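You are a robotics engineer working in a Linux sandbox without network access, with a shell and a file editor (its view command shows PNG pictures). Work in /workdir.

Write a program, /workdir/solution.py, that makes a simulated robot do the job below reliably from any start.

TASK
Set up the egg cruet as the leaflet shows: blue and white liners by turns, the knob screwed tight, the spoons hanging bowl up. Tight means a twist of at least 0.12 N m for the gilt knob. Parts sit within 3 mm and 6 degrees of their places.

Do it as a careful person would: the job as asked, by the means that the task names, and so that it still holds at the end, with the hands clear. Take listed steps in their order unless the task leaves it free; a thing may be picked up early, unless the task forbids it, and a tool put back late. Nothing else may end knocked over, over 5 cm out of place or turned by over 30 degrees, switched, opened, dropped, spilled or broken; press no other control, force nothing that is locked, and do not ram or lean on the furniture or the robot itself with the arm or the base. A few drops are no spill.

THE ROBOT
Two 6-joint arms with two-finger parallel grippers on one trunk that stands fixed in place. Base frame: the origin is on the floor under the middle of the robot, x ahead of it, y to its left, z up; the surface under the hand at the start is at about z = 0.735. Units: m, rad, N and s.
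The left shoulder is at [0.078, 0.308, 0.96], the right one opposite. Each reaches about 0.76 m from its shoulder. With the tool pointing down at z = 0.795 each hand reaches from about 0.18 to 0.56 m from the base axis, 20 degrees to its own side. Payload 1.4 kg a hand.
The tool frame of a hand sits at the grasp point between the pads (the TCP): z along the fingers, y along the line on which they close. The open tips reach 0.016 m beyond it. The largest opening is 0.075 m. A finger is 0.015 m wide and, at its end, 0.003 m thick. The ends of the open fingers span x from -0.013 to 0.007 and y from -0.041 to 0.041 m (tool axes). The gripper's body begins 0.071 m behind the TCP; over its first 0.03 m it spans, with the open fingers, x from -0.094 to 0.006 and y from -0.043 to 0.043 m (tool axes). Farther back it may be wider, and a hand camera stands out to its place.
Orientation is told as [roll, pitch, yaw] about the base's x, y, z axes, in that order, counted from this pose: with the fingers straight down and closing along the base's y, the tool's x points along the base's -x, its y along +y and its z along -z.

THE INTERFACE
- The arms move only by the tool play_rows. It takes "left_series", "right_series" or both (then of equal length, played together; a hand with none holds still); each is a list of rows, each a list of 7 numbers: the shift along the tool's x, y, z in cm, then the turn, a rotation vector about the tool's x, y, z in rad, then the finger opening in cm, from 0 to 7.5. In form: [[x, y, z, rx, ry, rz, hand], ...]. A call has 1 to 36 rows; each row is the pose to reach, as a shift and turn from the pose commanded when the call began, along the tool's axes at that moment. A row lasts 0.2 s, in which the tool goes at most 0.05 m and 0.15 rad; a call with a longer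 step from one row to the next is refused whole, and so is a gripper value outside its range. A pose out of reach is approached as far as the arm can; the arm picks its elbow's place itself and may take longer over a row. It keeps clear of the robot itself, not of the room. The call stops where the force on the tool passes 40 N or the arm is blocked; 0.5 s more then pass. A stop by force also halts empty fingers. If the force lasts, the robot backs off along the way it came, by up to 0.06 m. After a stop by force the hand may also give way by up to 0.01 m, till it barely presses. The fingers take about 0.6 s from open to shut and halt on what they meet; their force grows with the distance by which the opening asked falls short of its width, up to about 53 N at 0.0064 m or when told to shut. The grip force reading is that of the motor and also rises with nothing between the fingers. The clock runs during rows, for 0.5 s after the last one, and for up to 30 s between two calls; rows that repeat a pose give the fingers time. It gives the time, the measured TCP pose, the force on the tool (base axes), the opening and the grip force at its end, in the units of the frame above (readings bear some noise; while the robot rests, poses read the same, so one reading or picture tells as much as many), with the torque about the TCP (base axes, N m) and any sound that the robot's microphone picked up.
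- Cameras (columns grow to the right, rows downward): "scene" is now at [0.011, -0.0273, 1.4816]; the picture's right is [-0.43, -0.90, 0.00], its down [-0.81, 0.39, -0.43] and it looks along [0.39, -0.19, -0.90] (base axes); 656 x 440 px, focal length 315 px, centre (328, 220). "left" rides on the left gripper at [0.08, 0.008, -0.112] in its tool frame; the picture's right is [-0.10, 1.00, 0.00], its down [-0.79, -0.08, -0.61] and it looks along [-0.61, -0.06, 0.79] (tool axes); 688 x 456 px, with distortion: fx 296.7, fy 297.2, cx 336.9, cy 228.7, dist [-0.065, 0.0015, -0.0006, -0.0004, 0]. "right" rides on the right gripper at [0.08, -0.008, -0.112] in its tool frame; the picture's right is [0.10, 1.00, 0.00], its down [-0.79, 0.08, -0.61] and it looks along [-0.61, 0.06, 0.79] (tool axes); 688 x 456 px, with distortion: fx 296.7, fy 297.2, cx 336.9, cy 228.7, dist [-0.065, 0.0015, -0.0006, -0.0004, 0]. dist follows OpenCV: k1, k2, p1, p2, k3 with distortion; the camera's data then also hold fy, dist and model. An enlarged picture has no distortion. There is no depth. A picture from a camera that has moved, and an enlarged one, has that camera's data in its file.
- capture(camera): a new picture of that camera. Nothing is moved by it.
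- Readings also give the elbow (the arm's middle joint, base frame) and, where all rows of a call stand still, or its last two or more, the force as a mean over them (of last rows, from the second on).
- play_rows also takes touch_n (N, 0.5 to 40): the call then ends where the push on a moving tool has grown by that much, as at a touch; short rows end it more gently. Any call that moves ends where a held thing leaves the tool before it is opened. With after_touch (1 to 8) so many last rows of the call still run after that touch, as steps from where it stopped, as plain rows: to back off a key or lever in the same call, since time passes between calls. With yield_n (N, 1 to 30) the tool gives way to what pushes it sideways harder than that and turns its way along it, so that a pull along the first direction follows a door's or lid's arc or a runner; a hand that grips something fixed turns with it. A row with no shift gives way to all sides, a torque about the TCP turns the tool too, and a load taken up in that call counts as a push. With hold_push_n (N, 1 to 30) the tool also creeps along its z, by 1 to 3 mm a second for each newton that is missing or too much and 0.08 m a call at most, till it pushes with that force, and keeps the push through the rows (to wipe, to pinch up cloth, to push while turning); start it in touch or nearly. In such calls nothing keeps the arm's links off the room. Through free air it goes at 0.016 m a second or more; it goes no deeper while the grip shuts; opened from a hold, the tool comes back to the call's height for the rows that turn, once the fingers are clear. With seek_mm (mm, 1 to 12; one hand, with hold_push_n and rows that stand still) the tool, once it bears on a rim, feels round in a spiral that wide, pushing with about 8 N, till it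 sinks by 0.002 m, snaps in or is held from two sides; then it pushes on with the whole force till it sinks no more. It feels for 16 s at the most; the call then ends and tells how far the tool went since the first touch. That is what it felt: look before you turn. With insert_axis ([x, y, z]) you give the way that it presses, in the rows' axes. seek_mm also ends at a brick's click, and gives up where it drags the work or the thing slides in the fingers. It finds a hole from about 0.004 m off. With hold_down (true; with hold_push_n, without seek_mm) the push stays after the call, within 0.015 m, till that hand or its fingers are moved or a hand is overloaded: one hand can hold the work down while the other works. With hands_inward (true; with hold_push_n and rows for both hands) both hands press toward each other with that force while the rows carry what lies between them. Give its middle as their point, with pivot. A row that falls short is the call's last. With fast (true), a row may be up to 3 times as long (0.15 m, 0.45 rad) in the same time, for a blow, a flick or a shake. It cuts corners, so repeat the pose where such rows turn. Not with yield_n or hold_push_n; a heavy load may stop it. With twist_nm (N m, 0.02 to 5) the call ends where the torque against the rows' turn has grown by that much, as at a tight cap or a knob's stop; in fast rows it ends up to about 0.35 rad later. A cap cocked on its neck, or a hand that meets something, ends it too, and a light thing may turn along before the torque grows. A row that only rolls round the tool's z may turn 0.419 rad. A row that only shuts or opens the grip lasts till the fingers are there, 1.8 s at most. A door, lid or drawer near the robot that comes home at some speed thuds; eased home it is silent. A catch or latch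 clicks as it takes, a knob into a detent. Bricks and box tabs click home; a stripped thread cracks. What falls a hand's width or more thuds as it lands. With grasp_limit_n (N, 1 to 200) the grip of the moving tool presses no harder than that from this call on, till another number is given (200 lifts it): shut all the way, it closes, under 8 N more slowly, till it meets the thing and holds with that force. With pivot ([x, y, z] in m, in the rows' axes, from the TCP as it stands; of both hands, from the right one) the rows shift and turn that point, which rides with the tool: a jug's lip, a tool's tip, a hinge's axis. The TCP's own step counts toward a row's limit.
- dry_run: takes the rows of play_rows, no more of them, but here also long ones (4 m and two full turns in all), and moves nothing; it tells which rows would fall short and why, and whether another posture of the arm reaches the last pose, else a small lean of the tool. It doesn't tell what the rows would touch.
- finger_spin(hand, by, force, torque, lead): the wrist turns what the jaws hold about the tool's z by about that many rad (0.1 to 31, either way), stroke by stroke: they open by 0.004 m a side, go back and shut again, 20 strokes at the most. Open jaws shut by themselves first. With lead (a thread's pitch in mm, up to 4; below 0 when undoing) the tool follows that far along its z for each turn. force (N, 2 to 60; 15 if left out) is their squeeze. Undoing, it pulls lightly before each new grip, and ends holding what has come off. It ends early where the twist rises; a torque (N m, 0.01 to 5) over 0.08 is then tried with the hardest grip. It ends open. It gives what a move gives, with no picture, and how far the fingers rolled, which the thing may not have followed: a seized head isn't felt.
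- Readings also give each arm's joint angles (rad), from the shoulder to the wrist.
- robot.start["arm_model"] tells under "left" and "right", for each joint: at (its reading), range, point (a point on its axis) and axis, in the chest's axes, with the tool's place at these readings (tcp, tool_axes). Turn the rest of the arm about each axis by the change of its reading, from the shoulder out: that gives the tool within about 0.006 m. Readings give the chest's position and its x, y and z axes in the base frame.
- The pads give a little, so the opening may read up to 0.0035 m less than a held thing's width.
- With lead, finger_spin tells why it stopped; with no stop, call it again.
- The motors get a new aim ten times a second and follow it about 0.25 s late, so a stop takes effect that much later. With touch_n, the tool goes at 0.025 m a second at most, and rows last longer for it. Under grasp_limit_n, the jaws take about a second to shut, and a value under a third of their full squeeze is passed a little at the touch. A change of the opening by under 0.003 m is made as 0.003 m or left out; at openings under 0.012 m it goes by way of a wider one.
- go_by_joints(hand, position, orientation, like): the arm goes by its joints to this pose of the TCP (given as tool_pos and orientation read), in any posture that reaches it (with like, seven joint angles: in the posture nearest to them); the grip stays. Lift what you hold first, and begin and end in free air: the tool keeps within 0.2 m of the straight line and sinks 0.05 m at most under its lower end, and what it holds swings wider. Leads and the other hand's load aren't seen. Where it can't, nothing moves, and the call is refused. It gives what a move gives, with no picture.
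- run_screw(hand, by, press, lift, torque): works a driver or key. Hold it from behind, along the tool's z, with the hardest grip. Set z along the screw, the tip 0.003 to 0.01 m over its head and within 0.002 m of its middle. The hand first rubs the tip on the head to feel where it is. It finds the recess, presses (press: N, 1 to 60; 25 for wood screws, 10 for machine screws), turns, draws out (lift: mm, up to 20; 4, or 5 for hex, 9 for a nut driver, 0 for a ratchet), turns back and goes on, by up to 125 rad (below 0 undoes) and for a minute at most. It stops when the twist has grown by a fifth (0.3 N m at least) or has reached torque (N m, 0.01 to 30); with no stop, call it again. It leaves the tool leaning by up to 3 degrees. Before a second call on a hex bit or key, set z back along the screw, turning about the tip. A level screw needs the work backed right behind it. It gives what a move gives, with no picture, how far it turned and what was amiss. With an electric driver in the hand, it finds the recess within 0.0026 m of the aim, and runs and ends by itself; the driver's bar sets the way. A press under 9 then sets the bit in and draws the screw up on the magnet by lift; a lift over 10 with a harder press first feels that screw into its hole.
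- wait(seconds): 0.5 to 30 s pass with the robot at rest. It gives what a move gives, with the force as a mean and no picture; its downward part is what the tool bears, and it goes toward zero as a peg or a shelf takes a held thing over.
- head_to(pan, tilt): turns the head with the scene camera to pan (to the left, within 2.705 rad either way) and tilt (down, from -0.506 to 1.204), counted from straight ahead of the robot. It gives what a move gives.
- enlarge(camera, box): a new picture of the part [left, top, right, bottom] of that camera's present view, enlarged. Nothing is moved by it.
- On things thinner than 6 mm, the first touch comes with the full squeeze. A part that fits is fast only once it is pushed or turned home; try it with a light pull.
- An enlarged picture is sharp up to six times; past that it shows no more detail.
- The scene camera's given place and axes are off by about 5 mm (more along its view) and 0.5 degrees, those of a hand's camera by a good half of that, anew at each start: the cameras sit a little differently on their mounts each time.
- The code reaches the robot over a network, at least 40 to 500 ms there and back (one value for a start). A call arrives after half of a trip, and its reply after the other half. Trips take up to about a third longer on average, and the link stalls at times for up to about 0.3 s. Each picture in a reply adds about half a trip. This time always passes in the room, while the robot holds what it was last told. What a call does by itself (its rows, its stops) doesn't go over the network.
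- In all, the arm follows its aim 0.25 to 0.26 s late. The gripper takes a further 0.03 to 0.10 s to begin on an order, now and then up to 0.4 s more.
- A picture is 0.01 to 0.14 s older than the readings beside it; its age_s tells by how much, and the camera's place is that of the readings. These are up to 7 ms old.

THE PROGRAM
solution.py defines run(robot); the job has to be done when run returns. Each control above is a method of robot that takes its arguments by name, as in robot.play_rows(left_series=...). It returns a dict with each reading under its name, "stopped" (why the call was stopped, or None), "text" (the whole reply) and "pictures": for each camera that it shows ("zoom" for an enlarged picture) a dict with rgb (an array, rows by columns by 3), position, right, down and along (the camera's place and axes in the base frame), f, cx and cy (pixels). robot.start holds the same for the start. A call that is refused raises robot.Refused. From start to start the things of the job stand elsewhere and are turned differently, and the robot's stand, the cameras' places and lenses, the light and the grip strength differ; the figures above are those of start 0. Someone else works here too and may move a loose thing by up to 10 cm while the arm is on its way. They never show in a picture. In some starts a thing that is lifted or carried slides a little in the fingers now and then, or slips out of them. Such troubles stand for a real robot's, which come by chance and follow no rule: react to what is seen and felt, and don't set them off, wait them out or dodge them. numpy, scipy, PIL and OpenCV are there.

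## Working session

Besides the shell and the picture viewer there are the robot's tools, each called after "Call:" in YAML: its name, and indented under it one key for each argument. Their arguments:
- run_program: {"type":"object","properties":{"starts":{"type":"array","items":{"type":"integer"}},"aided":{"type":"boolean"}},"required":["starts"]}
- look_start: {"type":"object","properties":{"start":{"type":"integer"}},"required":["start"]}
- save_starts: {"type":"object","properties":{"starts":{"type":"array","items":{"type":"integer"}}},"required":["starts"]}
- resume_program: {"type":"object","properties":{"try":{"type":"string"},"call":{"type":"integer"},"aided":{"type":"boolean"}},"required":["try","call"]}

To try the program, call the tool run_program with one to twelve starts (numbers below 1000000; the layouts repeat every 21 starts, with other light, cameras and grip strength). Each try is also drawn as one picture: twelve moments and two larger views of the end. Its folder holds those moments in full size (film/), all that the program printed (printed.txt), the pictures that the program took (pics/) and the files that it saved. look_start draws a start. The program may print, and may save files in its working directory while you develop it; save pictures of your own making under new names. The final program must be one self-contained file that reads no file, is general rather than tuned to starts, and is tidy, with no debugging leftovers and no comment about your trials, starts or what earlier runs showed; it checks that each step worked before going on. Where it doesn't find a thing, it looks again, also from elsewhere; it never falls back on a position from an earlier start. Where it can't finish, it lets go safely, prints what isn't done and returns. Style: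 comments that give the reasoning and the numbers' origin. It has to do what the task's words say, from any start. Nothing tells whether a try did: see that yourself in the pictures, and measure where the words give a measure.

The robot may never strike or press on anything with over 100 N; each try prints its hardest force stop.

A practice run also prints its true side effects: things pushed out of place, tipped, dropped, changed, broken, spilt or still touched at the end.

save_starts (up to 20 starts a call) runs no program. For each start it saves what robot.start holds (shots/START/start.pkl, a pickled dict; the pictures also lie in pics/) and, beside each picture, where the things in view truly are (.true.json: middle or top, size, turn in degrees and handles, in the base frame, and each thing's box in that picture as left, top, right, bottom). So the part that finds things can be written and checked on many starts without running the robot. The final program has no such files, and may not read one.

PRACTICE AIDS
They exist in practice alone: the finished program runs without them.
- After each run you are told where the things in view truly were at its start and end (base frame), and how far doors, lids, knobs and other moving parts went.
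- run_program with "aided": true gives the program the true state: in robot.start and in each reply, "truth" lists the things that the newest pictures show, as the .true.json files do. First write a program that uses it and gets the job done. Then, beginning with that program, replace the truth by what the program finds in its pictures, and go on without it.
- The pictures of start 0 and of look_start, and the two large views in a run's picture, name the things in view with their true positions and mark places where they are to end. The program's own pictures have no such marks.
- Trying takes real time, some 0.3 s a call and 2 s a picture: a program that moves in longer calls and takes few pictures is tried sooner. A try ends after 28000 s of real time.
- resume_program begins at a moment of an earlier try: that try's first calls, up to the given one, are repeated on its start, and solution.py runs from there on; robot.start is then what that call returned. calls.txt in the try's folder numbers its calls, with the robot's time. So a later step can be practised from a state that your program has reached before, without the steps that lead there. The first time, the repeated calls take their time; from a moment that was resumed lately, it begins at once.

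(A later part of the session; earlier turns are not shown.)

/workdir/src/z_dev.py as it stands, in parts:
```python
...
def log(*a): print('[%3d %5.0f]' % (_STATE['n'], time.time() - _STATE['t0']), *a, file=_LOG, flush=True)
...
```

Call:
run_program:
  starts: [4,3,14,12]

```text
start 4: the program ran to its end; ended at 922 s after 425 calls; force stops 0; side effects: egg spoon is still touched; picture: runs/019_start4/film.png
truly, at the start (base frame, m): silver egg cup middle [0.335, -0.033, 0.764], turned -90.0 degrees; blue china liner middle [0.459, -0.011, 0.76], turned 91.0 degrees; silver egg cup middle [0.424, -0.369, 0.764], turned -65.0 degrees; white china liner middle [0.431, 0.092, 0.76], turned 55.0 degrees; silver egg cup middle [0.357, 0.079, 0.764], turned 155.0 degrees; blue china liner middle [0.486, 0.163, 0.76], turned -5.0 degrees; silver egg cup middle [0.406, -0.461, 0.764], turned 129.0 degrees; white china liner middle [0.507, -0.35, 0.76], turned 147.0 degrees; silver egg cup middle [0.361, 0.168, 0.764], turned -31.0 degrees; blue china liner middle [0.485, -0.473, 0.76], turned 127.0 degrees; silver egg cup middle [0.335, -0.537, 0.764], turned -90.0 degrees; white china liner middle [0.425, -0.537, 0.76], turned -90.0 degrees; spoon ring middle [0.629, -0.471, 0.75], turned 22.0 degrees; egg spoon middle [0.549, -0.093, 0.798], turned -90.0 degrees; egg spoon middle [0.549, -0.043, 0.798], turned -90.0 degrees; egg spoon middle [0.549, 0.007, 0.798], turned -90.0 degrees
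truly, at the end (base frame, m): silver egg cup middle [0.335, -0.033, 0.764], turned -90.0 degrees; blue china liner middle [0.459, -0.011, 0.76], turned 91.0 degrees; silver egg cup middle [0.424, -0.369, 0.764], turned -65.0 degrees; white china liner middle [0.431, 0.092, 0.76], turned 55.0 degrees; silver egg cup middle [0.357, 0.079, 0.764], turned 155.0 degrees; blue china liner middle [0.486, 0.163, 0.76], turned -5.0 degrees; silver egg cup middle [0.406, -0.461, 0.764], turned 129.0 degrees; white china liner middle [0.507, -0.35, 0.76], turned 147.0 degrees; silver egg cup middle [0.361, 0.168, 0.764], turned -31.0 degrees; blue china liner middle [0.485, -0.473, 0.76], turned 127.0 degrees; silver egg cup middle [0.335, -0.537, 0.764], turned -90.0 degrees; white china liner middle [0.425, -0.537, 0.76], turned -90.0 degrees; spoon ring middle [0.42, -0.203, 0.852], turned 27.0 degrees; egg spoon middle [0.461, -0.204, 0.832], turned -88.0 degrees; egg spoon middle [0.549, -0.043, 0.798], turned -90.0 degrees; egg spoon middle [0.439, -0.237, 0.832], turned 5.0 degrees
the fingers met something on their way down to the ring
the fingers met something on their way down to the spoon
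the fingers met something on their way down to the spoon
the spoon does not sit as it should
the fingers met something on their way down to the spoon
the fingers met something on their way down to the spoon
the spoon does not go onto its seat
~~~~~~~~~~~^^^^^^^^^^^^^^^^^^^^^^^^^^^^^^^^^^^^^^^^^^^^^^^^
  File "solution.py", line 1615, in g
    r = f(self, *a, **k)
  File "solution.py", line 1508, in put_down
    raise Trouble(f"the {arm.load.shape.name} can't be put down anywhere")
<run_path>.Trouble: the spoon can't be put down anywhere

start 3: the program ran to its end; ended at 780 s after 345 calls; force stops 0; side effects: egg spoon is still touched; picture: runs/019_start3/film.png
truly, at the start (base frame, m): silver egg cup middle [0.444, 0.102, 0.764], turned 15.0 degrees; blue china liner middle [0.324, 0.109, 0.76], turned 127.0 degrees; silver egg cup middle [0.548, -0.102, 0.764], turned 166.0 degrees; white china liner middle [0.284, 0.229, 0.76], turned 112.0 degrees; silver egg cup middle [0.577, 0.302, 0.76], turned -148.0 degrees; blue china liner middle [0.426, 0.264, 0.76], turned -15.0 degrees; silver egg cup middle [0.262, -0.201, 0.764], turned -27.0 degrees; white china liner middle [0.369, -0.242, 0.76], turned 139.0 degrees; silver egg cup middle [0.35, 0.337, 0.764], turned 80.0 degrees; blue china liner middle [0.375, -0.305, 0.76], turned -90.0 degrees; silver egg cup middle [0.285, -0.311, 0.764], turned 125.0 degrees; white china liner middle [0.375, -0.387, 0.76], turned -90.0 degrees; spoon ring middle [0.545, -0.219, 0.752], turned -5.0 degrees; egg spoon middle [0.499, 0.057, 0.798], turned -90.0 degrees; egg spoon middle [0.499, 0.107, 0.798], turned -90.0 degrees; egg spoon middle [0.499, 0.157, 0.798], turned -90.0 degrees
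truly, at the end (base frame, m): silver egg cup middle [0.444, 0.102, 0.764], turned 15.0 degrees; blue china liner middle [0.324, 0.109, 0.76], turned 127.0 degrees; silver egg cup middle [0.548, -0.102, 0.764], turned 165.0 degrees; white china liner middle [0.284, 0.229, 0.76], turned 112.0 degrees; silver egg cup middle [0.578, 0.302, 0.76], turned -148.0 degrees; blue china liner middle [0.426, 0.264, 0.76], turned -15.0 degrees; silver egg cup middle [0.262, -0.201, 0.764], turned -27.0 degrees; white china liner middle [0.369, -0.242, 0.76], turned 139.0 degrees; silver egg cup middle [0.35, 0.337, 0.764], turned 80.0 degrees; blue china liner middle [0.375, -0.305, 0.76], turned -90.0 degrees; silver egg cup middle [0.285, -0.311, 0.764], turned 124.0 degrees; white china liner middle [0.375, -0.387, 0.76], turned -90.0 degrees; spoon ring middle [0.369, -0.053, 0.852], turned 38.0 degrees; egg spoon middle [0.499, 0.057, 0.798], turned -90.0 degrees; egg spoon middle [0.499, 0.107, 0.798], turned -90.0 degrees; egg spoon middle [0.499, 0.157, 0.798], turned -90.0 degrees
the spoon does not sit as it should
the spoon does not sit as it should
the spoon does not go onto its seat
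~~~~~~~~~~~^^^^^^^^^^^^^^^^^^^^^^^^^^^^^^^^^^^^^^^^^^^^^^^^
  File "solution.py", line 1615, in g
    r = f(self, *a, **k)
  File "solution.py", line 1508, in put_down
    raise Trouble(f"the {arm.load.shape.name} can't be put down anywhere")
<run_path>.Trouble: the spoon can't be put down anywhere

start 14: the program ran to its end; ended at 382 s after 191 calls; force stops 0; side effects: none; picture: runs/019_start14/film.png
truly, at the start (base frame, m): silver egg cup middle [0.385, 0.067, 0.764], turned -90.0 degrees; blue china liner middle [0.519, 0.094, 0.76], turned -52.0 degrees; silver egg cup middle [0.385, -0.273, 0.764], turned -90.0 degrees; white china liner middle [0.438, 0.161, 0.76], turned -131.0 degrees; silver egg cup middle [0.369, 0.128, 0.764], turned -93.0 degrees; blue china liner middle [0.552, 0.202, 0.76], turned -72.0 degrees; silver egg cup middle [0.385, -0.355, 0.764], turned -90.0 degrees; white china liner middle [0.52, -0.268, 0.76], turned 171.0 degrees; silver egg cup middle [0.372, 0.285, 0.764], turned -71.0 degrees; blue china liner middle [0.486, -0.35, 0.76], turned -60.0 degrees; silver egg cup middle [0.322, -0.437, 0.756], turned -107.0 degrees; white china liner middle [0.513, -0.422, 0.76], turned 150.0 degrees; spoon ring middle [0.623, -0.297, 0.752], turned 161.0 degrees; egg spoon middle [0.599, 0.007, 0.798], turned -90.0 degrees; egg spoon middle [0.599, 0.057, 0.798], turned -90.0 degrees; egg spoon middle [0.599, 0.107, 0.798], turned -90.0 degrees
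truly, at the end (base frame, m): silver egg cup middle [0.385, 0.067, 0.764], turned -90.0 degrees; blue china liner middle [0.519, 0.094, 0.76], turned -51.0 degrees; silver egg cup middle [0.385, -0.273, 0.764], turned -90.0 degrees; white china liner middle [0.438, 0.161, 0.76], turned -131.0 degrees; silver egg cup middle [0.369, 0.128, 0.764], turned -93.0 degrees; blue china liner middle [0.552, 0.202, 0.76], turned -72.0 degrees; silver egg cup middle [0.385, -0.355, 0.764], turned -90.0 degrees; white china liner middle [0.52, -0.268, 0.76], turned 171.0 degrees; silver egg cup middle [0.372, 0.285, 0.764], turned -70.0 degrees; blue china liner middle [0.486, -0.35, 0.76], turned -60.0 degrees; silver egg cup middle [0.322, -0.437, 0.756], turned -107.0 degrees; white china liner middle [0.513, -0.422, 0.76], turned 150.0 degrees; spoon ring middle [0.47, -0.103, 0.852], turned -151.0 degrees; egg spoon middle [0.599, 0.007, 0.798], turned -90.0 degrees; egg spoon middle [0.599, 0.057, 0.798], turned -90.0 degrees; egg spoon middle [0.599, 0.107, 0.798], turned -90.0 degrees
the ring is not where it was
the fingers met something on their way down to the knob
the fingers met something on their way down to the knob
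the fingers met something on their way down to the knob
the knob does not sit as it should
no knob is to be seen
no knob is to be seen
no knob is to be seen
no knob is to be seen
no knob is to be seen
no knob is to be seen
no knob is to be seen
^^^
  File "solution.py", line 1521, in move_a_part
    plan = self.planner.next_move(self.scene.open_seats(seats), 0.3 * max(self.troubles - 1, 0))
  File "solution.py", line 1279, in next_move
    raise NotFound(f"no {seats[0].shape.name} is to be seen")
<run_path>.NotFound: no knob is to be seen

start 12: the program ran to its end; ended at 210 s after 104 calls; force stops 0; side effects: none; picture: runs/019_start12/film.png
truly, at the start (base frame, m): silver egg cup middle [0.292, 0.002, 0.764], turned -133.0 degrees; blue china liner middle [0.375, 0.07, 0.76], turned -128.0 degrees; silver egg cup middle [0.235, -0.323, 0.764], turned -90.0 degrees; white china liner middle [0.382, 0.141, 0.76], turned -14.0 degrees; silver egg cup middle [0.39, 0.0, 0.764], turned -18.0 degrees; blue china liner middle [0.239, 0.222, 0.76], turned -88.0 degrees; silver egg cup middle [0.495, -0.374, 0.764], turned 139.0 degrees; white china liner middle [0.308, -0.328, 0.76], turned -127.0 degrees; silver egg cup middle [0.205, 0.132, 0.764], turned 176.0 degrees; blue china liner middle [0.325, -0.405, 0.76], turned -90.0 degrees; silver egg cup middle [0.201, -0.418, 0.764], turned -44.0 degrees; white china liner middle [0.325, -0.487, 0.76], turned -90.0 degrees; spoon ring middle [0.536, -0.199, 0.75], turned -111.0 degrees; egg spoon middle [0.449, -0.043, 0.798], turned -90.0 degrees; egg spoon middle [0.449, 0.007, 0.798], turned -90.0 degrees; egg spoon middle [0.449, 0.057, 0.798], turned -90.0 degrees
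truly, at the end (base frame, m): silver egg cup middle [0.292, 0.002, 0.764], turned -133.0 degrees; blue china liner middle [0.375, 0.07, 0.76], turned -128.0 degrees; silver egg cup middle [0.235, -0.323, 0.764], turned -90.0 degrees; white china liner middle [0.382, 0.141, 0.76], turned -14.0 degrees; silver egg cup middle [0.39, 0.0, 0.764], turned -18.0 degrees; blue china liner middle [0.239, 0.222, 0.76], turned -88.0 degrees; silver egg cup middle [0.495, -0.374, 0.764], turned 139.0 degrees; white china liner middle [0.308, -0.328, 0.76], turned -127.0 degrees; silver egg cup middle [0.205, 0.132, 0.764], turned 176.0 degrees; blue china liner middle [0.325, -0.405, 0.76], turned -90.0 degrees; silver egg cup middle [0.201, -0.418, 0.764], turned -44.0 degrees; white china liner middle [0.325, -0.487, 0.76], turned -90.0 degrees; spoon ring middle [0.32, -0.153, 0.852], turned -90.0 degrees; egg spoon middle [0.449, -0.043, 0.798], turned -90.0 degrees; egg spoon middle [0.449, 0.007, 0.798], turned -90.0 degrees; egg spoon middle [0.449, 0.057, 0.798], turned -90.0 degrees
no knob is to be seen
no knob is to be seen
no knob is to be seen
no knob is to be seen
no knob is to be seen
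no knob is to be seen
no knob is to be seen
no knob is to be seen
^^^
  File "solution.py", line 1521, in move_a_part
    plan = self.planner.next_move(self.scene.open_seats(seats), 0.3 * max(self.troubles - 1, 0))
  File "solution.py", line 1279, in next_move
    raise NotFound(f"no {seats[0].shape.name} is to be seen")
<run_path>.NotFound: no knob is to be seen
```

```bash
cd /workdir && python brief.py 019 -s | cut -c1-330; grep -nE "STROKE|KNOB|grip |turned|wait|more|open F|back" runs/019_start4/log.txt | cut -c1-230 | head -90
```

```text
== 019_start12

   28 SURVEY missing {'knob': 1} new ring[ 539.  -188.   744.8] t6.2 y39
46 ring r c0.14 p15 .77 .77 !t L-0.1 .92 .76 .76 .89 .76 .76 L2.4 .80 .78 .78 ok [-0.3 -0. 1.1] [-0. -0.4 59.9]
   68 SURVEY missing {'knob': 1} new 
 |no knob is to be seen
   73 SURVEY missing {'knob': 1} new 
 |no knob is to be seen
   78 SURVEY missing {'knob': 1} new 
 |no knob is to be seen
   84 SURVEY missing {'knob': 1} new 
 |no knob is to be seen
   89 SURVEY missing {'knob': 1} new 
 |no knob is to be seen
   94 SURVEY missing {'knob': 1} new 
 |no knob is to be seen
   99 SURVEY missing {'knob': 1} new 
 |no knob is to be seen
   104 SURVEY missing {'knob': 1} new 
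 |no knob is to be seen |^^^
  END 104 calls 245 s
== 019_start14

   29 SURVEY missing {} new knob[ 606.3 -406.5  750.6] t87.5 y-44
47 ring r c0.21 p25 .16 .16 |the ring is not where it was
   59 SURVEY missing {} new ring[ 600.8 -221.4  738.7] t0.5 y12
59 ring r c0.16 p20 .67 .66 !t L-0.5 .89 .60 .60 .88 .64 .63 L2.1 .86 .64 .64 ok [ 0.2 -0.3 0.9] [ 0.4 -0.5 59.6]
83 knob r c3.27 p115 RELAY .52 !t L14.5 |the fingers met something on their way down to the knob
95 knob r c3.27 p115 RELAY .49 !t !t L13.6 |the fingers met something on their way down to the knob
108 knob r c3.79 p115 RELAY .50 !t !t L14.5 |the fingers met something on their way down to the knob
120 knob r c4.03 p115 RELAY .52 L1.6 |put down .41 L3.3
   141 SURVEY missing {} new knob[ 442.4 -406.8  751. ] t83.2 y-93
141 knob r c0.65 p50 .56 L-1.5 .66 .58 .69 .58 L1.8 .61 .44 OFF [ 4.2 2. -2.9] [ 0.3 -0.7 30. ] |the knob does not sit as it should
   167 SURVEY missing {'knob': 1} new 
 |no knob is to be seen
   171 SURVEY missing {'knob': 1} new 
 |no knob is to be seen
   175 SURVEY missing {'knob': 1} new 
 |no knob is to be seen
   179 SURVEY missing {'knob': 1} new 
 |no knob is to be seen
   183 SURVEY missing {'knob': 1} new 
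 |no knob is to be seen
   187 SURVEY missing {'knob': 1} new 
 |no knob is to be seen
   191 SURVEY missing {'knob': 1} new 
 |no knob is to be seen |^^^
  END 191 calls 361 s
== 019_start3

   28 SURVEY missing {} new cup[572.7 299.5 743.2] t15.7 y-0; knob[ 527.4 -348.6  756. ] t92.1 y157
46 ring r c0.09 p10 .71 .72 L2.0 .91 .80 .80 .93 .81 .80 L2.4 .88 .77 .75 ok [-0.5 -0.8 1.2] [ 0.1 -0.3 60.4]
69 knob r c3.09 p90 RELAY .56 !t !t !t L2.0 |put down .63 L3.9
   91 SURVEY missing {} new knob[ 480.7 -218.   754.8] t89.6 y-91
91 knob r c0.92 p55 .50 L2.1 .80 .50 .79 .50 L0.8 .79 .62 ok [ 2.3 2.1 -1.8] [ 0.7 -1.3 45. ] .87 .46 L0.5 .86 .54 .86 .54 .86 .51 .70 .55 .86 .48 .85 .52 .85 .51 .84 .49 .85 .50 .85 .51 .85 .48 .69 .44 .85 .41 .86 .44 !play_rows ['stopped in row 17 (right hand): the torque grew by the amount asked; the commanded pose is now the
239 spoon l c1.82 p25 t90 .61 .50 L0.0 .71 .63 .77 .78 .69 .65 .75 .77 !t L1.7 .59 .44 OFF [0.5 1. 6.4] [-0.6 0.1 1.9] |the spoon does not sit as it should
   267 SURVEY missing {} new spoon[413.7 -54.8 783. ] t0.6 y-178
267 spoon l c1.52 p10 t90 .77 .57 L0.5 .65 .69 .60 .64 .66 .59 .64 .68 L7.5 .63 .49 OFF [ 0.5 -3.2 9.7] [ -0.6 -0.1 105.8] |the spoon does not sit as it should
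   295 SURVEY missing {} new spoon[393.7 -24.4 786.3] t0.5 y-14
295 spoon l c2.17 p15 t90 .74 .46 L1.2 .60 .57 .69 .70 .59 .61 .60 .64 !t L79.0 .53 .59 .47 .64 .56 .60 .47 .69 !t L84.7 .56 .56 .48 .68 .55 .50 .47 .65 !t !t !t L61.3 .51 .49 .51 .62 .51 .51 .45 .59 !t !t L77.3 |the spoon does not go onto its seat |put down
   <run_path>.Trouble: the spoon does not go onto its seat

   <run_path>.Trouble: the spoon can't be put down anywhere
 |~~~~~~~~~~~^^^^^^^^^^^^^^^^^^^^^^^^^^^^^^^^^^^^^^^^^^^^^^^^
   <run_path>.Trouble: the spoon can't be put down anywhere

  END 345 calls 702 s
== 019_start4

   27 SURVEY missing {} new ring[ 629.4 -475.8  746.1] t6.4 y51; knob[ 537.3 -533.8  746.7] t2.6 y0
45 ring r c0.43 p35 .79 .79 !t !t L7.8 |the fingers met something on their way down to the ring
57 ring r c0.43 p35 .80 .80 !t L-0.3 .80 .75 .75 .76 .74 .73 L6.7 .72 .74 .74 ok [-1.6 -0.4 1. ] [-0.2 -0.5 61. ]
81 knob r c0.11 p20 .49 !t !t !t L1.6 .83 .45 .84 .45 L-0.7 .82 .60 ok [-2.8 -0.5 1.2] [ 0.2 -0.2 45. ] .87 .51 L0.3 .84 .70 .85 .67 .85 .72 .84 .67 .84 .73 .85 .68 .85 .68 .84 .67 .85 .66 .84 .72 .84 .65 .84 .68 .85 .65 .84 .59 !play_rows ['stopped in row 10 (right hand): the torque grew by the amount asked; the commanded pose 
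233 spoon l c2.27 p45 t-75 .62 .67 L0.6 .71 .67 .85 .85 .69 .66 .85 .85 !t !t L5.2 .56 .40 ok [ 2.3 -4.2 3.4] [ -1.6 1.1 150.3]
259 spoon r c2.08 p30 t75 .64 .61 !t L14.7 |the fingers met something on their way down to the spoon
270 spoon r c2.08 p30 t75 .65 .59 L0.7 .53 .69 .63 .82 .60 .78 .84 .84 !t L79.0 .56 .77 .69 .80 .58 .70 .83 .83 L2.7 .61 .58 ok [ 0.3 -1.2 -1.2] [ 0.6 -2.2 -179.9]
305 spoon r c2.25 p35 t0 .69 .66 !t L8.1 |the fingers met something on their way down to the spoon
316 spoon r c2.25 p35 t0 .65 .67 !t L-1.0 .61 .74 .71 .84 .60 .79 .71 .84 L4.5 .53 .47 OFF [-2.7 -3. 6.3] [ 1.7 0.2 -29.4] |the spoon does not sit as it should
   345 SURVEY missing {'spoon': 1} new 
345 spoon r c2.67 p40 t60 .60 .79 !t !t L5.0 |the fingers met something on their way down to the spoon
   361 SURVEY missing {'spoon': 1} new 
361 spoon l c3.12 p35 t-75 .66 .63 !t !t !t !t !t L4.7 |the fingers met something on their way down to the spoon
   380 SURVEY missing {'spoon': 1} new 
380 spoon l c3.16 p35 t-60 .64 .71 L1.6 .60 .70 .86 .85 .60 .73 .87 .88 !t !t L75.2 .58 .70 .87 .87 .60 .76 .87 .87 !t !t !t L63.8 .58 .74 .87 .87 .60 .68 .87 .87 !t L79.9 .60 .70 .87 .88 .58 .75 .86 .85 !t !t L75.7 |the spoon does not go onto its seat |put down
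   <run_path>.Trouble: the spoon does not go onto its seat

   <run_path>.Trouble: the spoon can't be put down anywhere
 |~~~~~~~~~~~^^^^^^^^^^^^^^^^^^^^^^^^^^^^^^^^^^^^^^^^^^^^^^^^
   <run_path>.Trouble: the spoon can't be put down anywhere

  END 425 calls 831 s
110:[106   204] STROKE right 10.0 6 11 0.04440855025326101
114:[108   208] KNOB 0 [-1.6  1.5 95.4] t0.5 y45 stand [-1.   1.9 -0. ] [0.4 0.9 0.3]
119:[111   211]    grip [-0.5 -0.4 -1.8] [-0.2  0.8  0.1] F [-1.2, -0.7, 0.0] T [0.01, -0.01, -0.07] q5 -1.23 w 26.9 
120:[112   221]    turned -149 [ 0.1 -2.3 -1.8] [-0.7 -0.   0. ] F [-2.2, -0.9, -2.0] T [0.04, -0.08, 0.07] q5 1.31 w 26.9 
122:[113   222]    open F [0.5, -0.2, -0.6] T [-0.04, 0.03, 0.02] q5 1.32 w 40.8 
123:[114   224]    back [1.8 0.2 0.4] [ 0.4 -0.3 -0.3] F [0.1, 0.5, 0.1] T [0.0, -0.02, -0.04] q5 -1.22 w 40.8 
126:[115   226] KNOB 1 [-1.7  0.9 97.1] t0.8 y45 stand [-1.2  1.5  0.1] [0.5 0.9 0.2]
129:[117   227]    grip [-0.3  0.1  0.2] [ 0.1  0.3 -0.1] F [-0.2, 0.3, -0.1] T [0.01, 0.07, -0.01] q5 -1.23 w 26.5 
130:[118   236]    turned -150 [ 0.1 -2.1 -0.6] [-0.6 -0.2  0. ] F [-3.4, -0.7, -0.6] T [-0.08, 0.04, 0.03] q5 1.31 w 26.5 
132:[119   237]    open F [-0.3, -0.1, -0.3] T [-0.02, -0.03, -0.01] q5 1.31 w 40.5 
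133:[120   240]    back [0.7 0.9 0.4] [ 0.2 -0.  -0.5] F [-3.4, -1.7, -1.2] T [-0.01, -0.06, -0.01] q5 -1.22 w 40.5 
136:[121   241] KNOB 2 [-2.3  0.9 96.5] t0.6 y45 stand [-1.6  1.8  0. ] [0.5 0.9 0.3]
139:[123   243]    grip [-0.1 -0.4 -0.1] [0.2 0.1 0. ] F [-0.7, 0.2, 0.3] T [0.01, 0.02, 0.01] q5 -1.23 w 26.5 
140:[124   252]    turned -149 [-0.2 -0.8 -0.5] [-0.6  0.   0. ] F [-1.7, -1.4, -0.7] T [0.04, 0.0, 0.07] q5 1.31 w 26.5 
142:[125   253]    open F [-0.4, -0.7, -0.7] T [-0.03, -0.02, 0.0] q5 1.31 w 40.5 
143:[126   255]    back [2.2 0.5 0.2] [ 0.4 -0.3 -0.5] F [-2.2, -0.8, 0.1] T [0.02, -0.04, -0.03] q5 -1.22 w 40.5 
146:[127   256] KNOB 3 [-2.2  1.  96.1] t0.5 y45 stand [-1.1  1.7  0.1] [0.5 0.9 0.2]
149:[129   258]    grip [-0.5  0.2  0.6] [-0.1  0.1 -0.2] F [0.9, 0.0, 0.2] T [-0.01, -0.03, -0.01] q5 -1.22 w 26.9 
150:[130   266]    turned -149 [ 0.  -1.5  0.1] [-0.5  0.1  0. ] F [0.3, 0.2, 0.3] T [-0.01, -0.03, 0.05] q5 1.31 w 26.9 
152:[131   267]    open F [-1.9, -0.6, 0.6] T [-0.05, -0.03, 0.02] q5 1.31 w 40.8 
153:[132   269]    back [-0.8 -0.  -0.4] [ 0.4  0.2 -0.6] F [-0.3, 1.0, -0.6] T [-0.01, -0.04, -0.02] q5 -1.22 w 40.8 
156:[133   271] KNOB 4 [-2.2  0.9 95.8] t0.5 y45 stand [-1.1  1.9 -0. ] [0.4 0.9 0.2]
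159:[135   273]    grip [-0.5  0.6  0.6] [0.3 0.1 0.1] F [1.5, -0.7, 0.7] T [0.05, 0.07, 0.03] q5 -1.23 w 26.5 
160:[136   281]    turned -150 [ 0.3 -1.9 -0.2] [-0.8  0.   0. ] F [-2.0, -1.2, 0.4] T [0.02, -0.04, 0.05] q5 1.31 w 26.5 
162:[137   282]    open F [-3.1, -1.0, -0.2] T [-0.02, -0.02, 0.02] q5 1.32 w 40.5 
163:[138   284]    back [ 0.2  0.4 -0.8] [ 0.5 -0.  -0.2] F [-2.5, -1.0, -0.8] T [0.01, 0.0, -0.04] q5 -1.22 w 40.5 
166:[139   285] KNOB 5 [-2.2  1.  95.2] t0.5 y45 stand [-1.2  1.5 -0.2] [0.5 0.9 0.2]
169:[141   287]    grip [-0.6  0.6  0.2] [0.  0.3 0. ] F [1.8, 0.6, -0.6] T [-0.02, 0.06, 0.02] q5 -1.23 w 26.5 
170:[142   295]    turned -149 [ 0.4 -2.  -0.5] [-0.7 -0.1  0. ] F [0.2, -0.5, -1.6] T [-0.04, 0.06, 0.05] q5 1.31 w 26.5 
172:[143   296]    open F [-1.2, -0.9, 0.3] T [-0.03, 0.0, 0.02] q5 1.31 w 40.5 
173:[144   298]    back [ 1.2  0.8 -0.2] [ 0.7 -0.2 -0.5] F [1.3, -0.8, 0.9] T [-0.02, -0.01, -0.02] q5 -1.22 w 40.5 
176:[145   299] KNOB 6 [-1.6  0.  95.6] t0.8 y45 stand [-1.2  1.7  0.2] [0.5 0.9 0.2]
179:[147   301]    grip [-0.7  0.7  1.1] [-0.1  0.1 -0. ] F [-2.2, 0.0, 0.5] T [0.01, -0.11, -0.01] q5 -1.22 w 26.9 
180:[148   309]    turned -149 [ 0.3 -1.3  0.3] [-0.5 -0.2  0. ] F [-0.9, -1.0, 0.2] T [0.01, 0.05, 0.02] q5 1.31 w 26.9 
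182:[149   309]    open F [-1.2, 0.0, -0.1] T [-0.05, -0.04, 0.02] q5 1.32 w 40.8 
183:[150   311]    back [ 1.2  0.3 -2. ] [ 0.2 -0.2 -0.3] F [1.8, -0.9, -0.1] T [-0.01, -0.04, -0.01] q5 -1.22 w 40.8 
186:[151   313] KNOB 7 [-2.2  1.  94.4] t0.5 y45 stand [-1.2  1.9  0.1] [0.5 0.9 0.2]
189:[153   315]    grip [-0.4  0.  -0.2] [0.3 0.4 0.1] F [1.4, -0.4, 0.4] T [-0.01, 0.03, 0.02] q5 -1.23 w 26.5 
190:[154   324]    turned -150 [ 0.1 -1.8 -0.9] [-0.7 -0.2  0. ] F [-0.1, -0.4, 1.0] T [-0.01, 0.06, 0.07] q5 1.32 w 26.5 
192:[155   325]    open F [-0.1, -0.7, 0.5] T [-0.05, 0.0, 0.0] q5 1.32 w 40.5 
193:[156   328]    back [ 0.4 -1.   1.4] [ 0.3  0.2 -0.5] F [-3.3, -0.4, -1.3] T [0.0, -0.04, -0.02] q5 -1.22 w 40.5 
196:[157   329] KNOB 8 [-2.3  1.  94.1] t0.6 y45 stand [-1.2  1.5  0. ] [0.5 0.9 0.2]
199:[159   331]    grip [-0.9  0.1  0.9] [ 0.2  0.1 -0. ] F [1.9, 0.8, 0.4] T [0.0, 0.06, -0.01] q5 -1.23 w 26.5 
200:[160   342]    turned -149 [ 0.1 -0.9  0. ] [-0.7 -0.1  0. ] F [1.1, 0.3, 2.3] T [-0.01, 0.14, 0.05] q5 1.31 w 26.5 
202:[161   343]    open F [-1.0, -0.7, 0.2] T [-0.03, 0.02, 0.03] q5 1.31 w 40.5 
203:[162   345]    back [ 1.2 -0.1 -0.2] [ 0.1 -0.3 -0.4] F [-3.1, -1.4, -1.0] T [0.04, -0.03, -0.01] q5 -1.22 w 40.5 
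206:[163   346] KNOB 9 [-2.2  1.  93.6] t0.5 y45 stand [-1.   1.5  0.2] [0.5 0.9 0.2]
209:[165   348]    grip [-0.6  0.2 -1.2] [0.1 0.1 0.1] F [-1.0, -0.2, 0.3] T [0.03, -0.07, 0.02] q5 -1.23 w 26.9 
210:[166   356]    turned -150 [-0.3 -0.  -1.4] [-0.6  0.2  0. ] F [-3.5, -1.3, -0.5] T [0.03, -0.03, 0.02] q5 1.32 w 26.9 
212:[167   357]    open F [0.9, 1.0, 0.9] T [-0.02, -0.01, 0.01] q5 1.32 w 40.8 
213:[168   359]    back [ 1.1 -1.6  1.4] [ 0.2 -0.1 -0.3] F [-0.7, 0.1, -1.1] T [-0.05, -0.03, -0.04] q5 -1.23 w 40.8 
216:[169   361] KNOB 10 [-2.2  1.  93.2] t0.3 y45 stand [-1.2  1.5  0.1] [0.5 0.9 0.1]
219:[171   363]    grip [-0.9  0.2 -0.3] [0.2 0.1 0.1] F [-2.4, -1.0, 0.3] T [0.02, -0.14, -0.01] q5 -1.23 w 26.9 
220:[172   373]    turned -149 [-0.2 -1.3 -0.9] [-0.7  0.1  0. ] F [-0.6, -0.3, 0.2] T [-0.04, 0.02, 0.04] q5 1.31 w 26.5 
222:[173   374]    open F [-0.9, -1.0, -0.3] T [-0.05, -0.01, 0.01] q5 1.31 w 40.5 
223:[174   376]    back [ 0.1  0.5 -0.8] [ 0.2 -0.1 -0.6] F [-3.9, -1.6, 0.3] T [-0.04, 0.0, 0.0] q5 -1.22 w 40.5 
226:[175   378] KNOB 11 [-1.6  0.1 93.5] t0.8 y45 stand [-1.3  2.1 -0.2] [0.4 0.9 0.2]
229:[177   381]    grip [-0.4  0.2  0.5] [-0.   0.4 -0. ] F [-0.7, 0.0, 0.8] T [0.01, 0.02, 0.05] q5 -1.23 w 26.9 
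230:[178   391]    turned -149 [ 0.1 -1.3  0.1] [-0.3 -0.2 -0. ] F [3.1, 0.3, 0.2] T [0.04, 0.05, 0.09] q5 1.31 w 26.9 
232:[179   392]    open F [0.4, 0.4, 0.8] T [-0.03, 0.0, 0.02] q5 1.31 w 40.8 
233:[180   395]    back [ 1.  -0.4  0.1] [ 0.3 -0.2 -0.4] F [2.3, -0.1, -0.1] T [-0.04, 0.02, -0.01] q5 -1.22 w 40.8 
236:[181   396] KNOB 12 [-1.7  0.9 92.6] t0.7 y45 stand [-1.1  2.1  0. ] [0.5 0.9 0.3]
239:[183   398]    grip [-0.5 -0.6  0.5] [ 0.1  0.3 -0. ] F [-0.2, -0.5, 0.6] T [0.0, 0.04, -0.01] q5 -1.23 w 26.9 
240:[184   409]    turned -150 [-0.2 -1.5 -0.4] [-0.7  0.2  0. ] F [-5.6, -1.4, -0.8] T [-0.07, 0.02, 0.01] q5 1.32 w 26.9 
242:[185   410]    open F [-1.3, -0.6, 0.4] T [-0.06, -0.02, 0.03] q5 1.32 w 40.8 
243:[186   412]    back [-0.9 -0.3 -1.5] [ 0.2  0.3 -0.6] F [-1.1, 0.6, 0.3] T [-0.02, -0.01, -0.02] q5 -1.22 w 40.8 
246:[187   413] KNOB 13 [-1.6  0.1 92.6] t1.0 y45 stand [-1.2  1.7  0.1] [0.5 0.9 0.2]
249:[189   415]    grip [-0.8  0.4 -0. ] [0.1 0.2 0.1] F [1.2, 0.3, -0.1] T [0.03, -0.01, -0.05] q5 -1.23 w 26.9 
250:[190   425]    turned -149 [ 0.4 -1.6 -0.4] [-0.5  0.1  0. ] F [0.2, 0.1, -0.3] T [-0.03, 0.1, 0.04] q5 1.31 w 26.5 
252:[191   426]    open F [-0.9, 0.3, -0.5] T [-0.04, 0.03, 0.0] q5 1.31 w 40.5 
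253:[192   428]    back [ 0.9 -0.1  0.2] [ 0.7 -0.2 -0.6] F [-2.3, -1.1, -1.5] T [0.0, -0.03, -0.06] q5 -1.22 w 40.5 
256:[193   429] KNOB 14 [-1.7  0.  92.2] t0.6 y45 stand [-1.   2.   0.1] [0.5 0.9 0.2]
259:[195   432]    grip [-0.7  0.5 -0.9] [0.2 0.2 0.1] F [3.6, 0.4, 1.7] T [0.02, 0.1, 0.05] q5 -1.23 w 26.5 
261:[196   436]    turned -52 [ 0.3 -1.  -1.2] [-0.3 -0.1 -0. ] F [-0.6, -0.4, 0.6] T [0.03, -0.05, -0.04] q5 -0.34 w 26.5 stopped in row 10 (right hand): the torque grew by the amount asked; the commanded pose is
262:[197   438]       wait F [0.7, 0.4, 0.8] T [0.06, 0.03, -0.06] q5 -0.34 w 26.5 
263:[198   440]       more -52.5 F [-0.1, -1.6, -0.9] T [0.1, 0.11, 0.18] q5 -0.33 w 26.5 
264:[199   442]       wait F [-0.2, -0.3, -0.9] T [0.09, 0.04, 0.12] q5 -0.32 w 26.5 
265:[200   443]       more -53.4 F [5.3, 1.7, 0.0] T [0.0, 0.16, 0.25] q5 -0.31 w 26.5 
266:[201   446]       wait F [0.8, -0.8, -0.4] T [0.03, 0.04, 0.16] q5 -0.31 w 26.5 
267:[202   447]       more -54.0 F [0.9, -0.8, -0.9] T [0.11, 0.14, 0.19] q5 -0.30 w 26.5 
268:[203   449]       wait F [0.0, -0.6, -1.4] T [0.09, 0.09, 0.2] q5 -0.30 w 26.5 
269:[204   451]       more -54.7 F [0.7, -0.2, -0.9] T [0.02, 0.12, 0.17] q5 -0.29 w 26.5 
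270:[205   453]       wait F [1.6, -0.4, -0.6] T [0.0, 0.07, 0.19] q5 -0.29 w 26.5 
271:[206   454]       more -55.2 F [2.0, -0.2, -0.5] T [0.09, 0.11, 0.19] q5 -0.28 w 26.5 
272:[207   455]       wait F [0.6, -0.4, -1.5] T [0.06, 0.12, 0.17] q5 -0.28 w 26.5 
273:[208   457]       more -56.1 F [0.7, -0.7, -0.4] T [0.06, 0.16, 0.25] q5 -0.27 w 26.5 
275:[209   457]    open F [1.0, 0.3, 0.7] T [0.0, 0.02, 0.03] q5 -0.25 w 41.5 
276:[210   458]    back [ 0.7 -0.7  1.4] [-0.4 -0.1 -0.6] F [-1.6, -0.3, -0.7] T [0.0, -0.05, -0.02] q5 -1.21 w 41.5 
279:[211   459] KNOB 15 [-1.7  0.1 92. ] t0.8 y45 stand [-1.4  2.3 -0. ] [0.5 0.9 0.2]
282:[213   461]    grip [-0.5  1.  -1. ] [0.2 0.4 0.2] F [0.4, 0.1, 2.6] T [0.02, 0.08, 0.0] q5 -1.23 w 26.9 
```

```bash
cd /workdir && sed -n 283,305p runs/019_start4/log.txt | cut -c1-200; grep -nE "STROKE|KNOB|turned|wait|more" runs/019_start3/log.txt | cut -c1-170 | awk 'NR<4 || NR>27'
```

```text
[214   462]    TEXT play_rows ['stopped in row 2 (right hand): the torque grew by the amount asked; the commanded pose is now the measured one']
[214   462]    turned -0 [-0.2 -0.  -0.9] [ 0.4  0.3 -0. ] F [-1.1, -0.1, 0.1] T [-0.02, -0.02, -0.06] q5 -1.22 w 26.9 stopped in row 2 (right hand): the torque grew by the amount asked; the commanded
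[215   464]       wait F [0.5, 0.6, 0.0] T [0.03, 0.0, -0.02] q5 -1.22 w 26.9 
[216   465]       more -1.2 F [2.2, -0.1, -0.4] T [0.05, 0.04, 0.21] q5 -1.20 w 26.9 
[217   466]       wait F [0.4, -0.1, 0.4] T [0.05, 0.05, 0.21] q5 -1.20 w 26.9 
[218   467]       more -2.2 F [-0.6, -1.9, -1.8] T [0.02, -0.06, 0.21] q5 -1.19 w 26.9 
[219   469]       wait F [-1.6, -0.3, -0.4] T [0.0, 0.0, 0.19] q5 -1.19 w 26.9 
[220   470]       more -2.8 F [0.5, -0.1, 0.0] T [-0.04, 0.06, 0.21] q5 -1.18 w 26.9 
[221   471]       wait F [0.6, 0.0, 0.6] T [-0.03, 0.0, 0.17] q5 -1.18 w 26.9 
[222   472]       more -3.4 F [2.0, 0.3, -0.2] T [-0.01, 0.05, 0.22] q5 -1.17 w 26.9 
[223   473]       wait F [1.6, 0.3, 0.0] T [0.02, 0.02, 0.17] q5 -1.16 w 26.9 
[224   475]       more -4.2 F [-1.4, -0.6, -1.2] T [0.01, 0.07, 0.2] q5 -1.15 w 26.9 
[225   476]       wait F [-1.6, -0.1, -1.1] T [0.02, 0.03, 0.18] q5 -1.15 w 26.9 
[226   477]       more -5.2 F [-2.3, -0.4, -1.0] T [0.06, -0.08, 0.22] q5 -1.14 w 26.9 
[227   478]   jaws w 40.8 f 0.1 F [1.5, 0.1, 0.3]
[227   478]    open F [1.5, 0.1, 0.3] T [0.02, 0.03, 0.02] q5 -1.12 w 40.8 
[228   479]   glide r err [ 0.1 -0.6 -3.3] [0.  0.1 0. ] F [-2.2, 0.4, -2.5] w 40.8 
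[229   481]   travel r err [ 1.5 -1.   3.4] [-0.2 -0.1  0.4] F [0.7, -0.5, 1.0] w 40.8 
[233   485] SURVEY missing {} new 
[233   488] TAKE spoon left cost 2.27 [555.7 153.9 749. ] t0.5 y-0 turn -75 pitch 45 -> [ 442.7 -170.8  780.9] t0.0 y-120 seat
[234   491]   travel l err [-0.1  0.8  4.2] [-0.3 -0.1  0.2] F [-1.8, -0.8, 0.9] w 36.0 
[235   493]   #91 rack 0.62 [-5.6  4.7 -4.2] [-0.1  0.1 -0.2]
[235   494]   #92 spoon 0.67 [-1.5  3.2  2.5] [-0.4  0.1 -4.4]
112:[112   222] STROKE right 10.0 8 11 0.04470873749991582
116:[114   227] KNOB 0 [-0.1  0.8 95.7] t2.4 y45 stand [-0.2  2.7 -0.4] [0.3 0.6 0.3]
122:[118   238]    turned -149 [ 0.2 -2.  -2.2] [-0.9 -0.2  0. ] F [0.9, 1.1, -0.7] T [-0.05, 0.0, 0.06] q5 1.16 w 27.3 
248:[193   432] KNOB 13 [-0.2  0.4 91.9] t2.1 y45 stand [-0.9  2.5  0.2] [0.3 0.6 0.2]
252:[196   445]    turned -150 [ 1.2 -2.1 -1.2] [-0.7 -0.6 -0. ] F [-0.9, -2.1, -0.2] T [0.02, -0.02, 0.07] q5 1.17 w 26.7 
258:[199   450] KNOB 14 [-0.2  0.5 91.6] t2.2 y45 stand [-1.3  2.5  0.2] [0.3 0.6 0.3]
263:[202   459]    turned -86 [ 0.5 -1.1 -1.3] [-0.5  0.1 -0. ] F [-0.5, 0.4, 0.2] T [-0.05, -0.01, -0.01] q5 0.08 w 27.0 stopped in row 17 (right hand): the torque grew 
264:[203   460]       wait F [0.7, -0.2, 0.0] T [-0.06, 0.0, 0.01] q5 0.08 w 27.0 
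265:[204   462]       more -86.9 F [-1.1, -0.4, 0.0] T [-0.01, -0.01, 0.11] q5 0.10 w 27.0 
266:[205   463]       wait F [1.0, -0.1, 0.2] T [0.01, -0.02, 0.16] q5 0.10 w 27.0 
267:[206   464]       more -88.0 F [1.5, 0.8, -0.7] T [-0.01, -0.01, 0.13] q5 0.12 w 27.0 
268:[207   466]       wait F [1.5, -0.1, 0.3] T [-0.04, 0.05, 0.16] q5 0.12 w 27.0 
269:[208   467]       more -89.5 F [0.5, 0.8, 0.1] T [0.04, 0.07, 0.16] q5 0.15 w 27.0 
270:[209   469]       wait F [1.4, 1.6, 0.6] T [-0.03, 0.04, 0.14] q5 0.15 w 27.0 
271:[210   470]       more -91.2 F [2.8, 0.8, 0.0] T [0.0, 0.02, 0.12] q5 0.17 w 27.0 
272:[211   472]       wait F [1.1, 0.6, 1.0] T [-0.02, 0.02, 0.12] q5 0.17 w 27.0 
273:[212   473]       more -92.2 F [3.6, 2.1, 0.5] T [0.01, 0.04, 0.15] q5 0.19 w 27.0 
274:[213   474]       wait F [0.4, -0.7, -0.8] T [0.04, -0.01, 0.12] q5 0.19 w 27.0 
275:[214   475]       more -93.4 F [-0.4, -0.7, -0.9] T [0.0, 0.0, 0.13] q5 0.21 w 27.0 
281:[217   479] KNOB 15 [-0.2  0.5 91.5] t1.7 y45 stand [-0.9  2.5  0.3] [0.3 0.6 0.2]
286:[220   482]    turned -1 [-1.3 -0.1  0.6] [-0.2  0.   0. ] F [1.0, 1.2, 0.4] T [-0.01, -0.03, -0.09] q5 -1.36 w 27.0 stopped in row 3 (right hand): the torque grew by
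287:[221   483]       wait F [0.2, 0.2, 0.4] T [-0.03, -0.01, -0.02] q5 -1.36 w 27.0 
288:[222   484]       more -2.3 F [0.1, -0.3, 1.8] T [-0.08, 0.01, 0.19] q5 -1.33 w 27.0 
289:[223   485]       wait F [0.3, 1.0, 1.0] T [-0.04, -0.01, 0.15] q5 -1.34 w 27.0 
290:[224   487]       more -3.4 F [0.9, 1.0, 1.4] T [-0.04, 0.0, 0.18] q5 -1.31 w 27.0 
291:[225   488]       wait F [1.0, 1.2, 1.8] T [-0.09, -0.02, 0.11] q5 -1.31 w 27.0 
292:[226   489]       more -4.4 F [0.9, -0.5, 0.7] T [-0.05, -0.01, 0.11] q5 -1.30 w 27.0 
293:[227   490]       wait F [0.5, 0.1, 1.3] T [-0.05, 0.02, 0.17] q5 -1.30 w 27.0 
294:[228   491]       more -5.7 F [-1.3, -1.4, 0.2] T [-0.05, 0.06, 0.18] q5 -1.27 w 27.0 
295:[229   492]       wait F [-0.8, 0.3, 0.4] T [-0.04, 0.04, 0.14] q5 -1.27 w 27.0 
296:[230   494]       more -6.7 F [-0.4, -0.4, 0.8] T [-0.02, 0.06, 0.15] q5 -1.25 w 27.0 
297:[231   495]       wait F [-0.2, -1.0, 0.2] T [-0.04, 0.03, 0.15] q5 -1.25 w 27.0 
298:[232   496]       more -7.8 F [2.4, 1.0, -0.4] T [-0.01, -0.05, 0.11] q5 -1.24 w 27.0 
```

View /workdir/runs/019_start4/film.png

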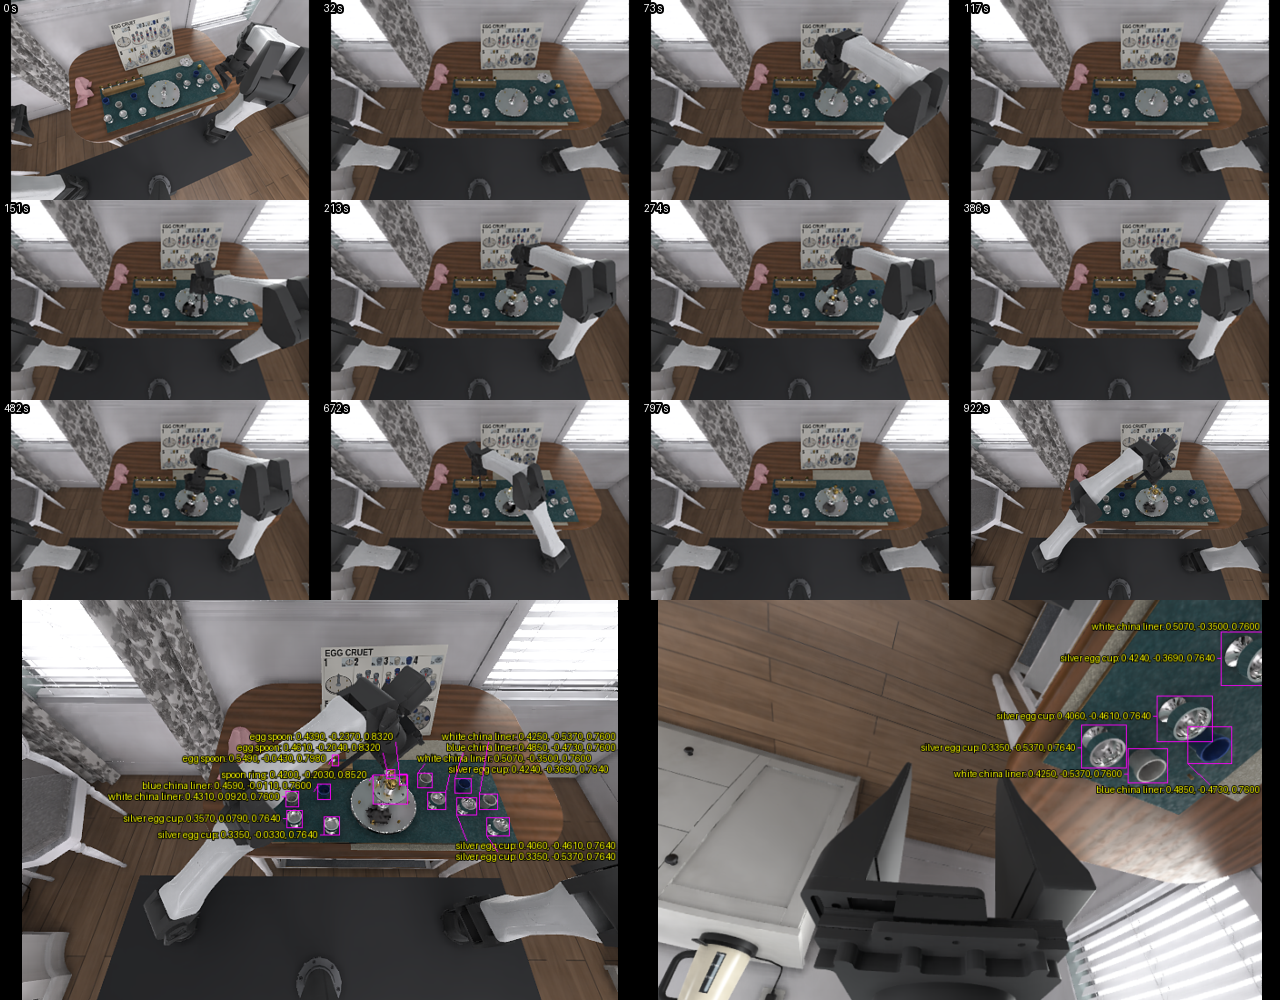

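```bash
cd /workdir && cat > seg.sh <<'E'
#!/bin/bash
# seg.sh RUN from to : the log between two call numbers
awk -v a=$2 -v b=$3 '{n=substr($0,2,3)+0} n>=a && n<=b' runs/$1*/log.txt | grep -v "TEXT play_rows .\"stopped in row . (.* hand): the force on the tool changed" | sed -E 's/stopped in row ([0-9]+) .*: the force on the tool changed.*/TOUCH row \1/; s/^\[ *([0-9]+) +[0-9]+\] +/\1 /; s/ +/ /g' | cut -c1-170
E
chmod +x seg.sh; ./seg.sh 019_start4 45 52; echo; ./seg.sh 019_start4 259 264; echo;  ./seg.sh 019_start4 305 310; echo; ./seg.sh 019_start4 361 372; echo; ./seg.sh 019_start14 83 88
```

```text
45 travel r err [ 1.7 1.2 -1.8] [ 0.1 -0.1 0.5] F [-0.2, -0.5, 1.5] w 75.1 
45 TAKE ring right cost 0.43 [ 629.4 -475.8 746.1] t6.4 y51 turn -60 pitch 35 -> [ 422.4 -205.3 848.9] t0.0 y-0 seat
46 travel r err [-0.3 -1.5 6. ] [-0.2 -0.5 -0.2] F [1.2, 0.0, 0.6] w 42.2 
47 #35 ring 0.79 [ 0.6 -0.1 4.9] [-0.3 -0.3 0.1]
47 #36 ring 0.79 [ 0. -0. -0.] [-0. -0. -0.]
48 glide r err [ 0.2 -0.6 -3.3] [ 0.1 0.1 -0.1] F [0.9, -0.7, -0.5] w 42.2 
49 glide r err [-2.5 -0. 3.7] [ 0.2 0.5 -0.1] F [-3.7, 1.4, 0.1] w 42.2 TOUCH row 5
50 glide r err [0.8 0.3 7.8] [ 0.1 0.2 -0.1] F [0.5, -0.2, 0.5] w 42.2 TOUCH row 4
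50 LEFT 7.8
50 NOTE the fingers met something on their way down to the ring
51 jaws w 56.1 f 0.2 F [1.8, -1.2, 0.0]
52 glide r err [-2.4 1.1 -6.8] [0.1 0.6 0.4] F [-5.4, 1.2, -1.1] w 56.1 

259 SURVEY missing {} new 
259 TAKE spoon right cost 2.08 [553.6 -96.1 748.9] t0.5 y-0 turn 75 pitch 30 -> [ 462.4 -205.6 780.9] t0.0 y180 seat
260 travel r err [-1.2 2.6 3. ] [-0.1 0.3 0.2] F [3.4, 0.9, 1.3] w 35.0 
261 #104 rack 0.64 [-0.8 -2.6 4.8] [-0.9 -0.7 0.1]
261 #105 spoon 0.61 [-0.2 -3. 1.2] [ 0.1 -0.4 0.2]
262 glide r err [-1.4 1.7 -3.9] [-0.1 0.5 0.1] F [2.4, 1.2, 0.7] w 35.0 
263 glide r err [-0.2 1.3 14.7] [ 0. -0.2 0.2] F [4.3, 1.0, -0.2] w 35.0 TOUCH row 4
263 LEFT 14.7
263 NOTE the fingers met something on their way down to the spoon
264 jaws w 49.0 f 0.0 F [0.5, 0.7, 0.0]

305 SURVEY missing {} new 
305 TAKE spoon right cost 2.25 [554.4 3.9 748.9] t0.5 y-0 turn 0 pitch 35 -> [ 442.1 -240. 780.9] t0.0 y120 seat
306 travel r err [-1.6 -0.4 -4.1] [-0.1 -0. -0. ] F [-0.4, 1.3, 2.5] w 36.4 
307 #128 rack 0.69 [2.1 0.8 1.3] [ 0.3 -0.7 -0.2]
307 #129 spoon 0.66 [-3.3 0.2 2.4] [ 0.5 -0.6 -3.1]
308 glide r err [-1. -0.2 -8.6] [-0.6 1.2 0.1] F [4.1, 2.8, 0.6] w 36.4 
309 glide r err [0.9 0.8 8.1] [-0.1 0. -0. ] F [1.5, -0.2, 0.3] w 36.4 TOUCH row 4
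309 LEFT 8.1
309 NOTE the fingers met something on their way down to the spoon
310 jaws w 50.3 f 0.0 F [1.9, 0.3, 0.3]

361 SURVEY missing {'spoon': 1} new 
361 TAKE spoon left cost 3.12 [555.2 103.9 749. ] t0.5 y-0 turn -75 pitch 35 -> [ 402.7 -170.5 780.9] t0.0 y-60 seat
362 travel l err [-0.9 -1.7 2.7] [-0. 0. -0.3] F [1.0, -0.7, 0.6] w 36.0 
363 #153 rack 0.66 [-5.1 8.2 -1.2] [ 0.7 -0.2 0. ]
363 #154 spoon 0.63 [-0.5 0.3 -1.1] [-0.2 0.2 -1.6]
364 glide l err [-1.6 -1.8 -5.4] [ 0. 0.6 -0.1] F [2.7, -0.9, 0.2] w 36.0 
365 glide l err [ 0.1 -0.5 10.9] [-0.1 0.2 0. ] F [3.7, -1.6, -0.4] w 36.0 TOUCH row 4
366 glide l err [-0.4 -0.4 8.5] [-0. 0.1 -0. ] F [-0.2, -0.7, -0.5] w 36.0 TOUCH row 3
367 glide l err [-1.3 -0.1 6.7] [-0.1 0.2 0. ] F [-0.5, 0.1, 0.5] w 36.0 TOUCH row 2
368 glide l err [-2.4 -0.6 4.8] [-0.1 0.2 -0.1] F [5.4, -1.6, -0.6] w 36.0 TOUCH row 3
369 glide l err [-1.2 0.4 4.7] [-0.1 0.2 0. ] F [-1.6, -0.2, -0.1] w 36.0 TOUCH row 4
369 LEFT 4.7
369 NOTE the fingers met something on their way down to the spoon
370 jaws w 50.3 f 0.0 F [-0.2, 0.3, -0.6]
371 glide l err [-0.4 -0.4 -6.7] [ 0.1 0.1 -0. ] F [0.3, 0.8, -0.6] w 50.3 
372 glide l err [ 0.2 -0. -3.6] [ 0. -0.1 -0.1] F [-0.7, 0.0, -1.2] w 50.3 

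83 SURVEY missing {} new 
83 TAKE knob right cost 3.27 [ 606.3 -406.5 750.6] t87.5 y-44 turn 180 pitch 115 -> [ 434. -404.1 752.4] t90.0 y-90 RELAY
84 travel r err [5.5 0.7 2.6] [ 0.7 -0.8 0.2] F [-8.8, 0.6, 0.3] w 55.5 
85 #57 knob 0.52 [-4.8 -0.6 2. ] [ 1.4 1.5 -0.6]
86 glide r err [-2.1 2.9 -5. ] [-0.2 0.2 0.1] F [-5.1, 0.0, 1.0] w 55.5 
87 glide r err [-0.5 1.7 14.5] [-0.3 -0. 0.1] F [-2.7, 0.7, 0.2] w 55.5 TOUCH row 2
87 LEFT 14.5
87 NOTE the fingers met something on their way down to the knob
88 jaws w 69.6 f 0.2 F [-2.4, 0.6, -0.3]
```

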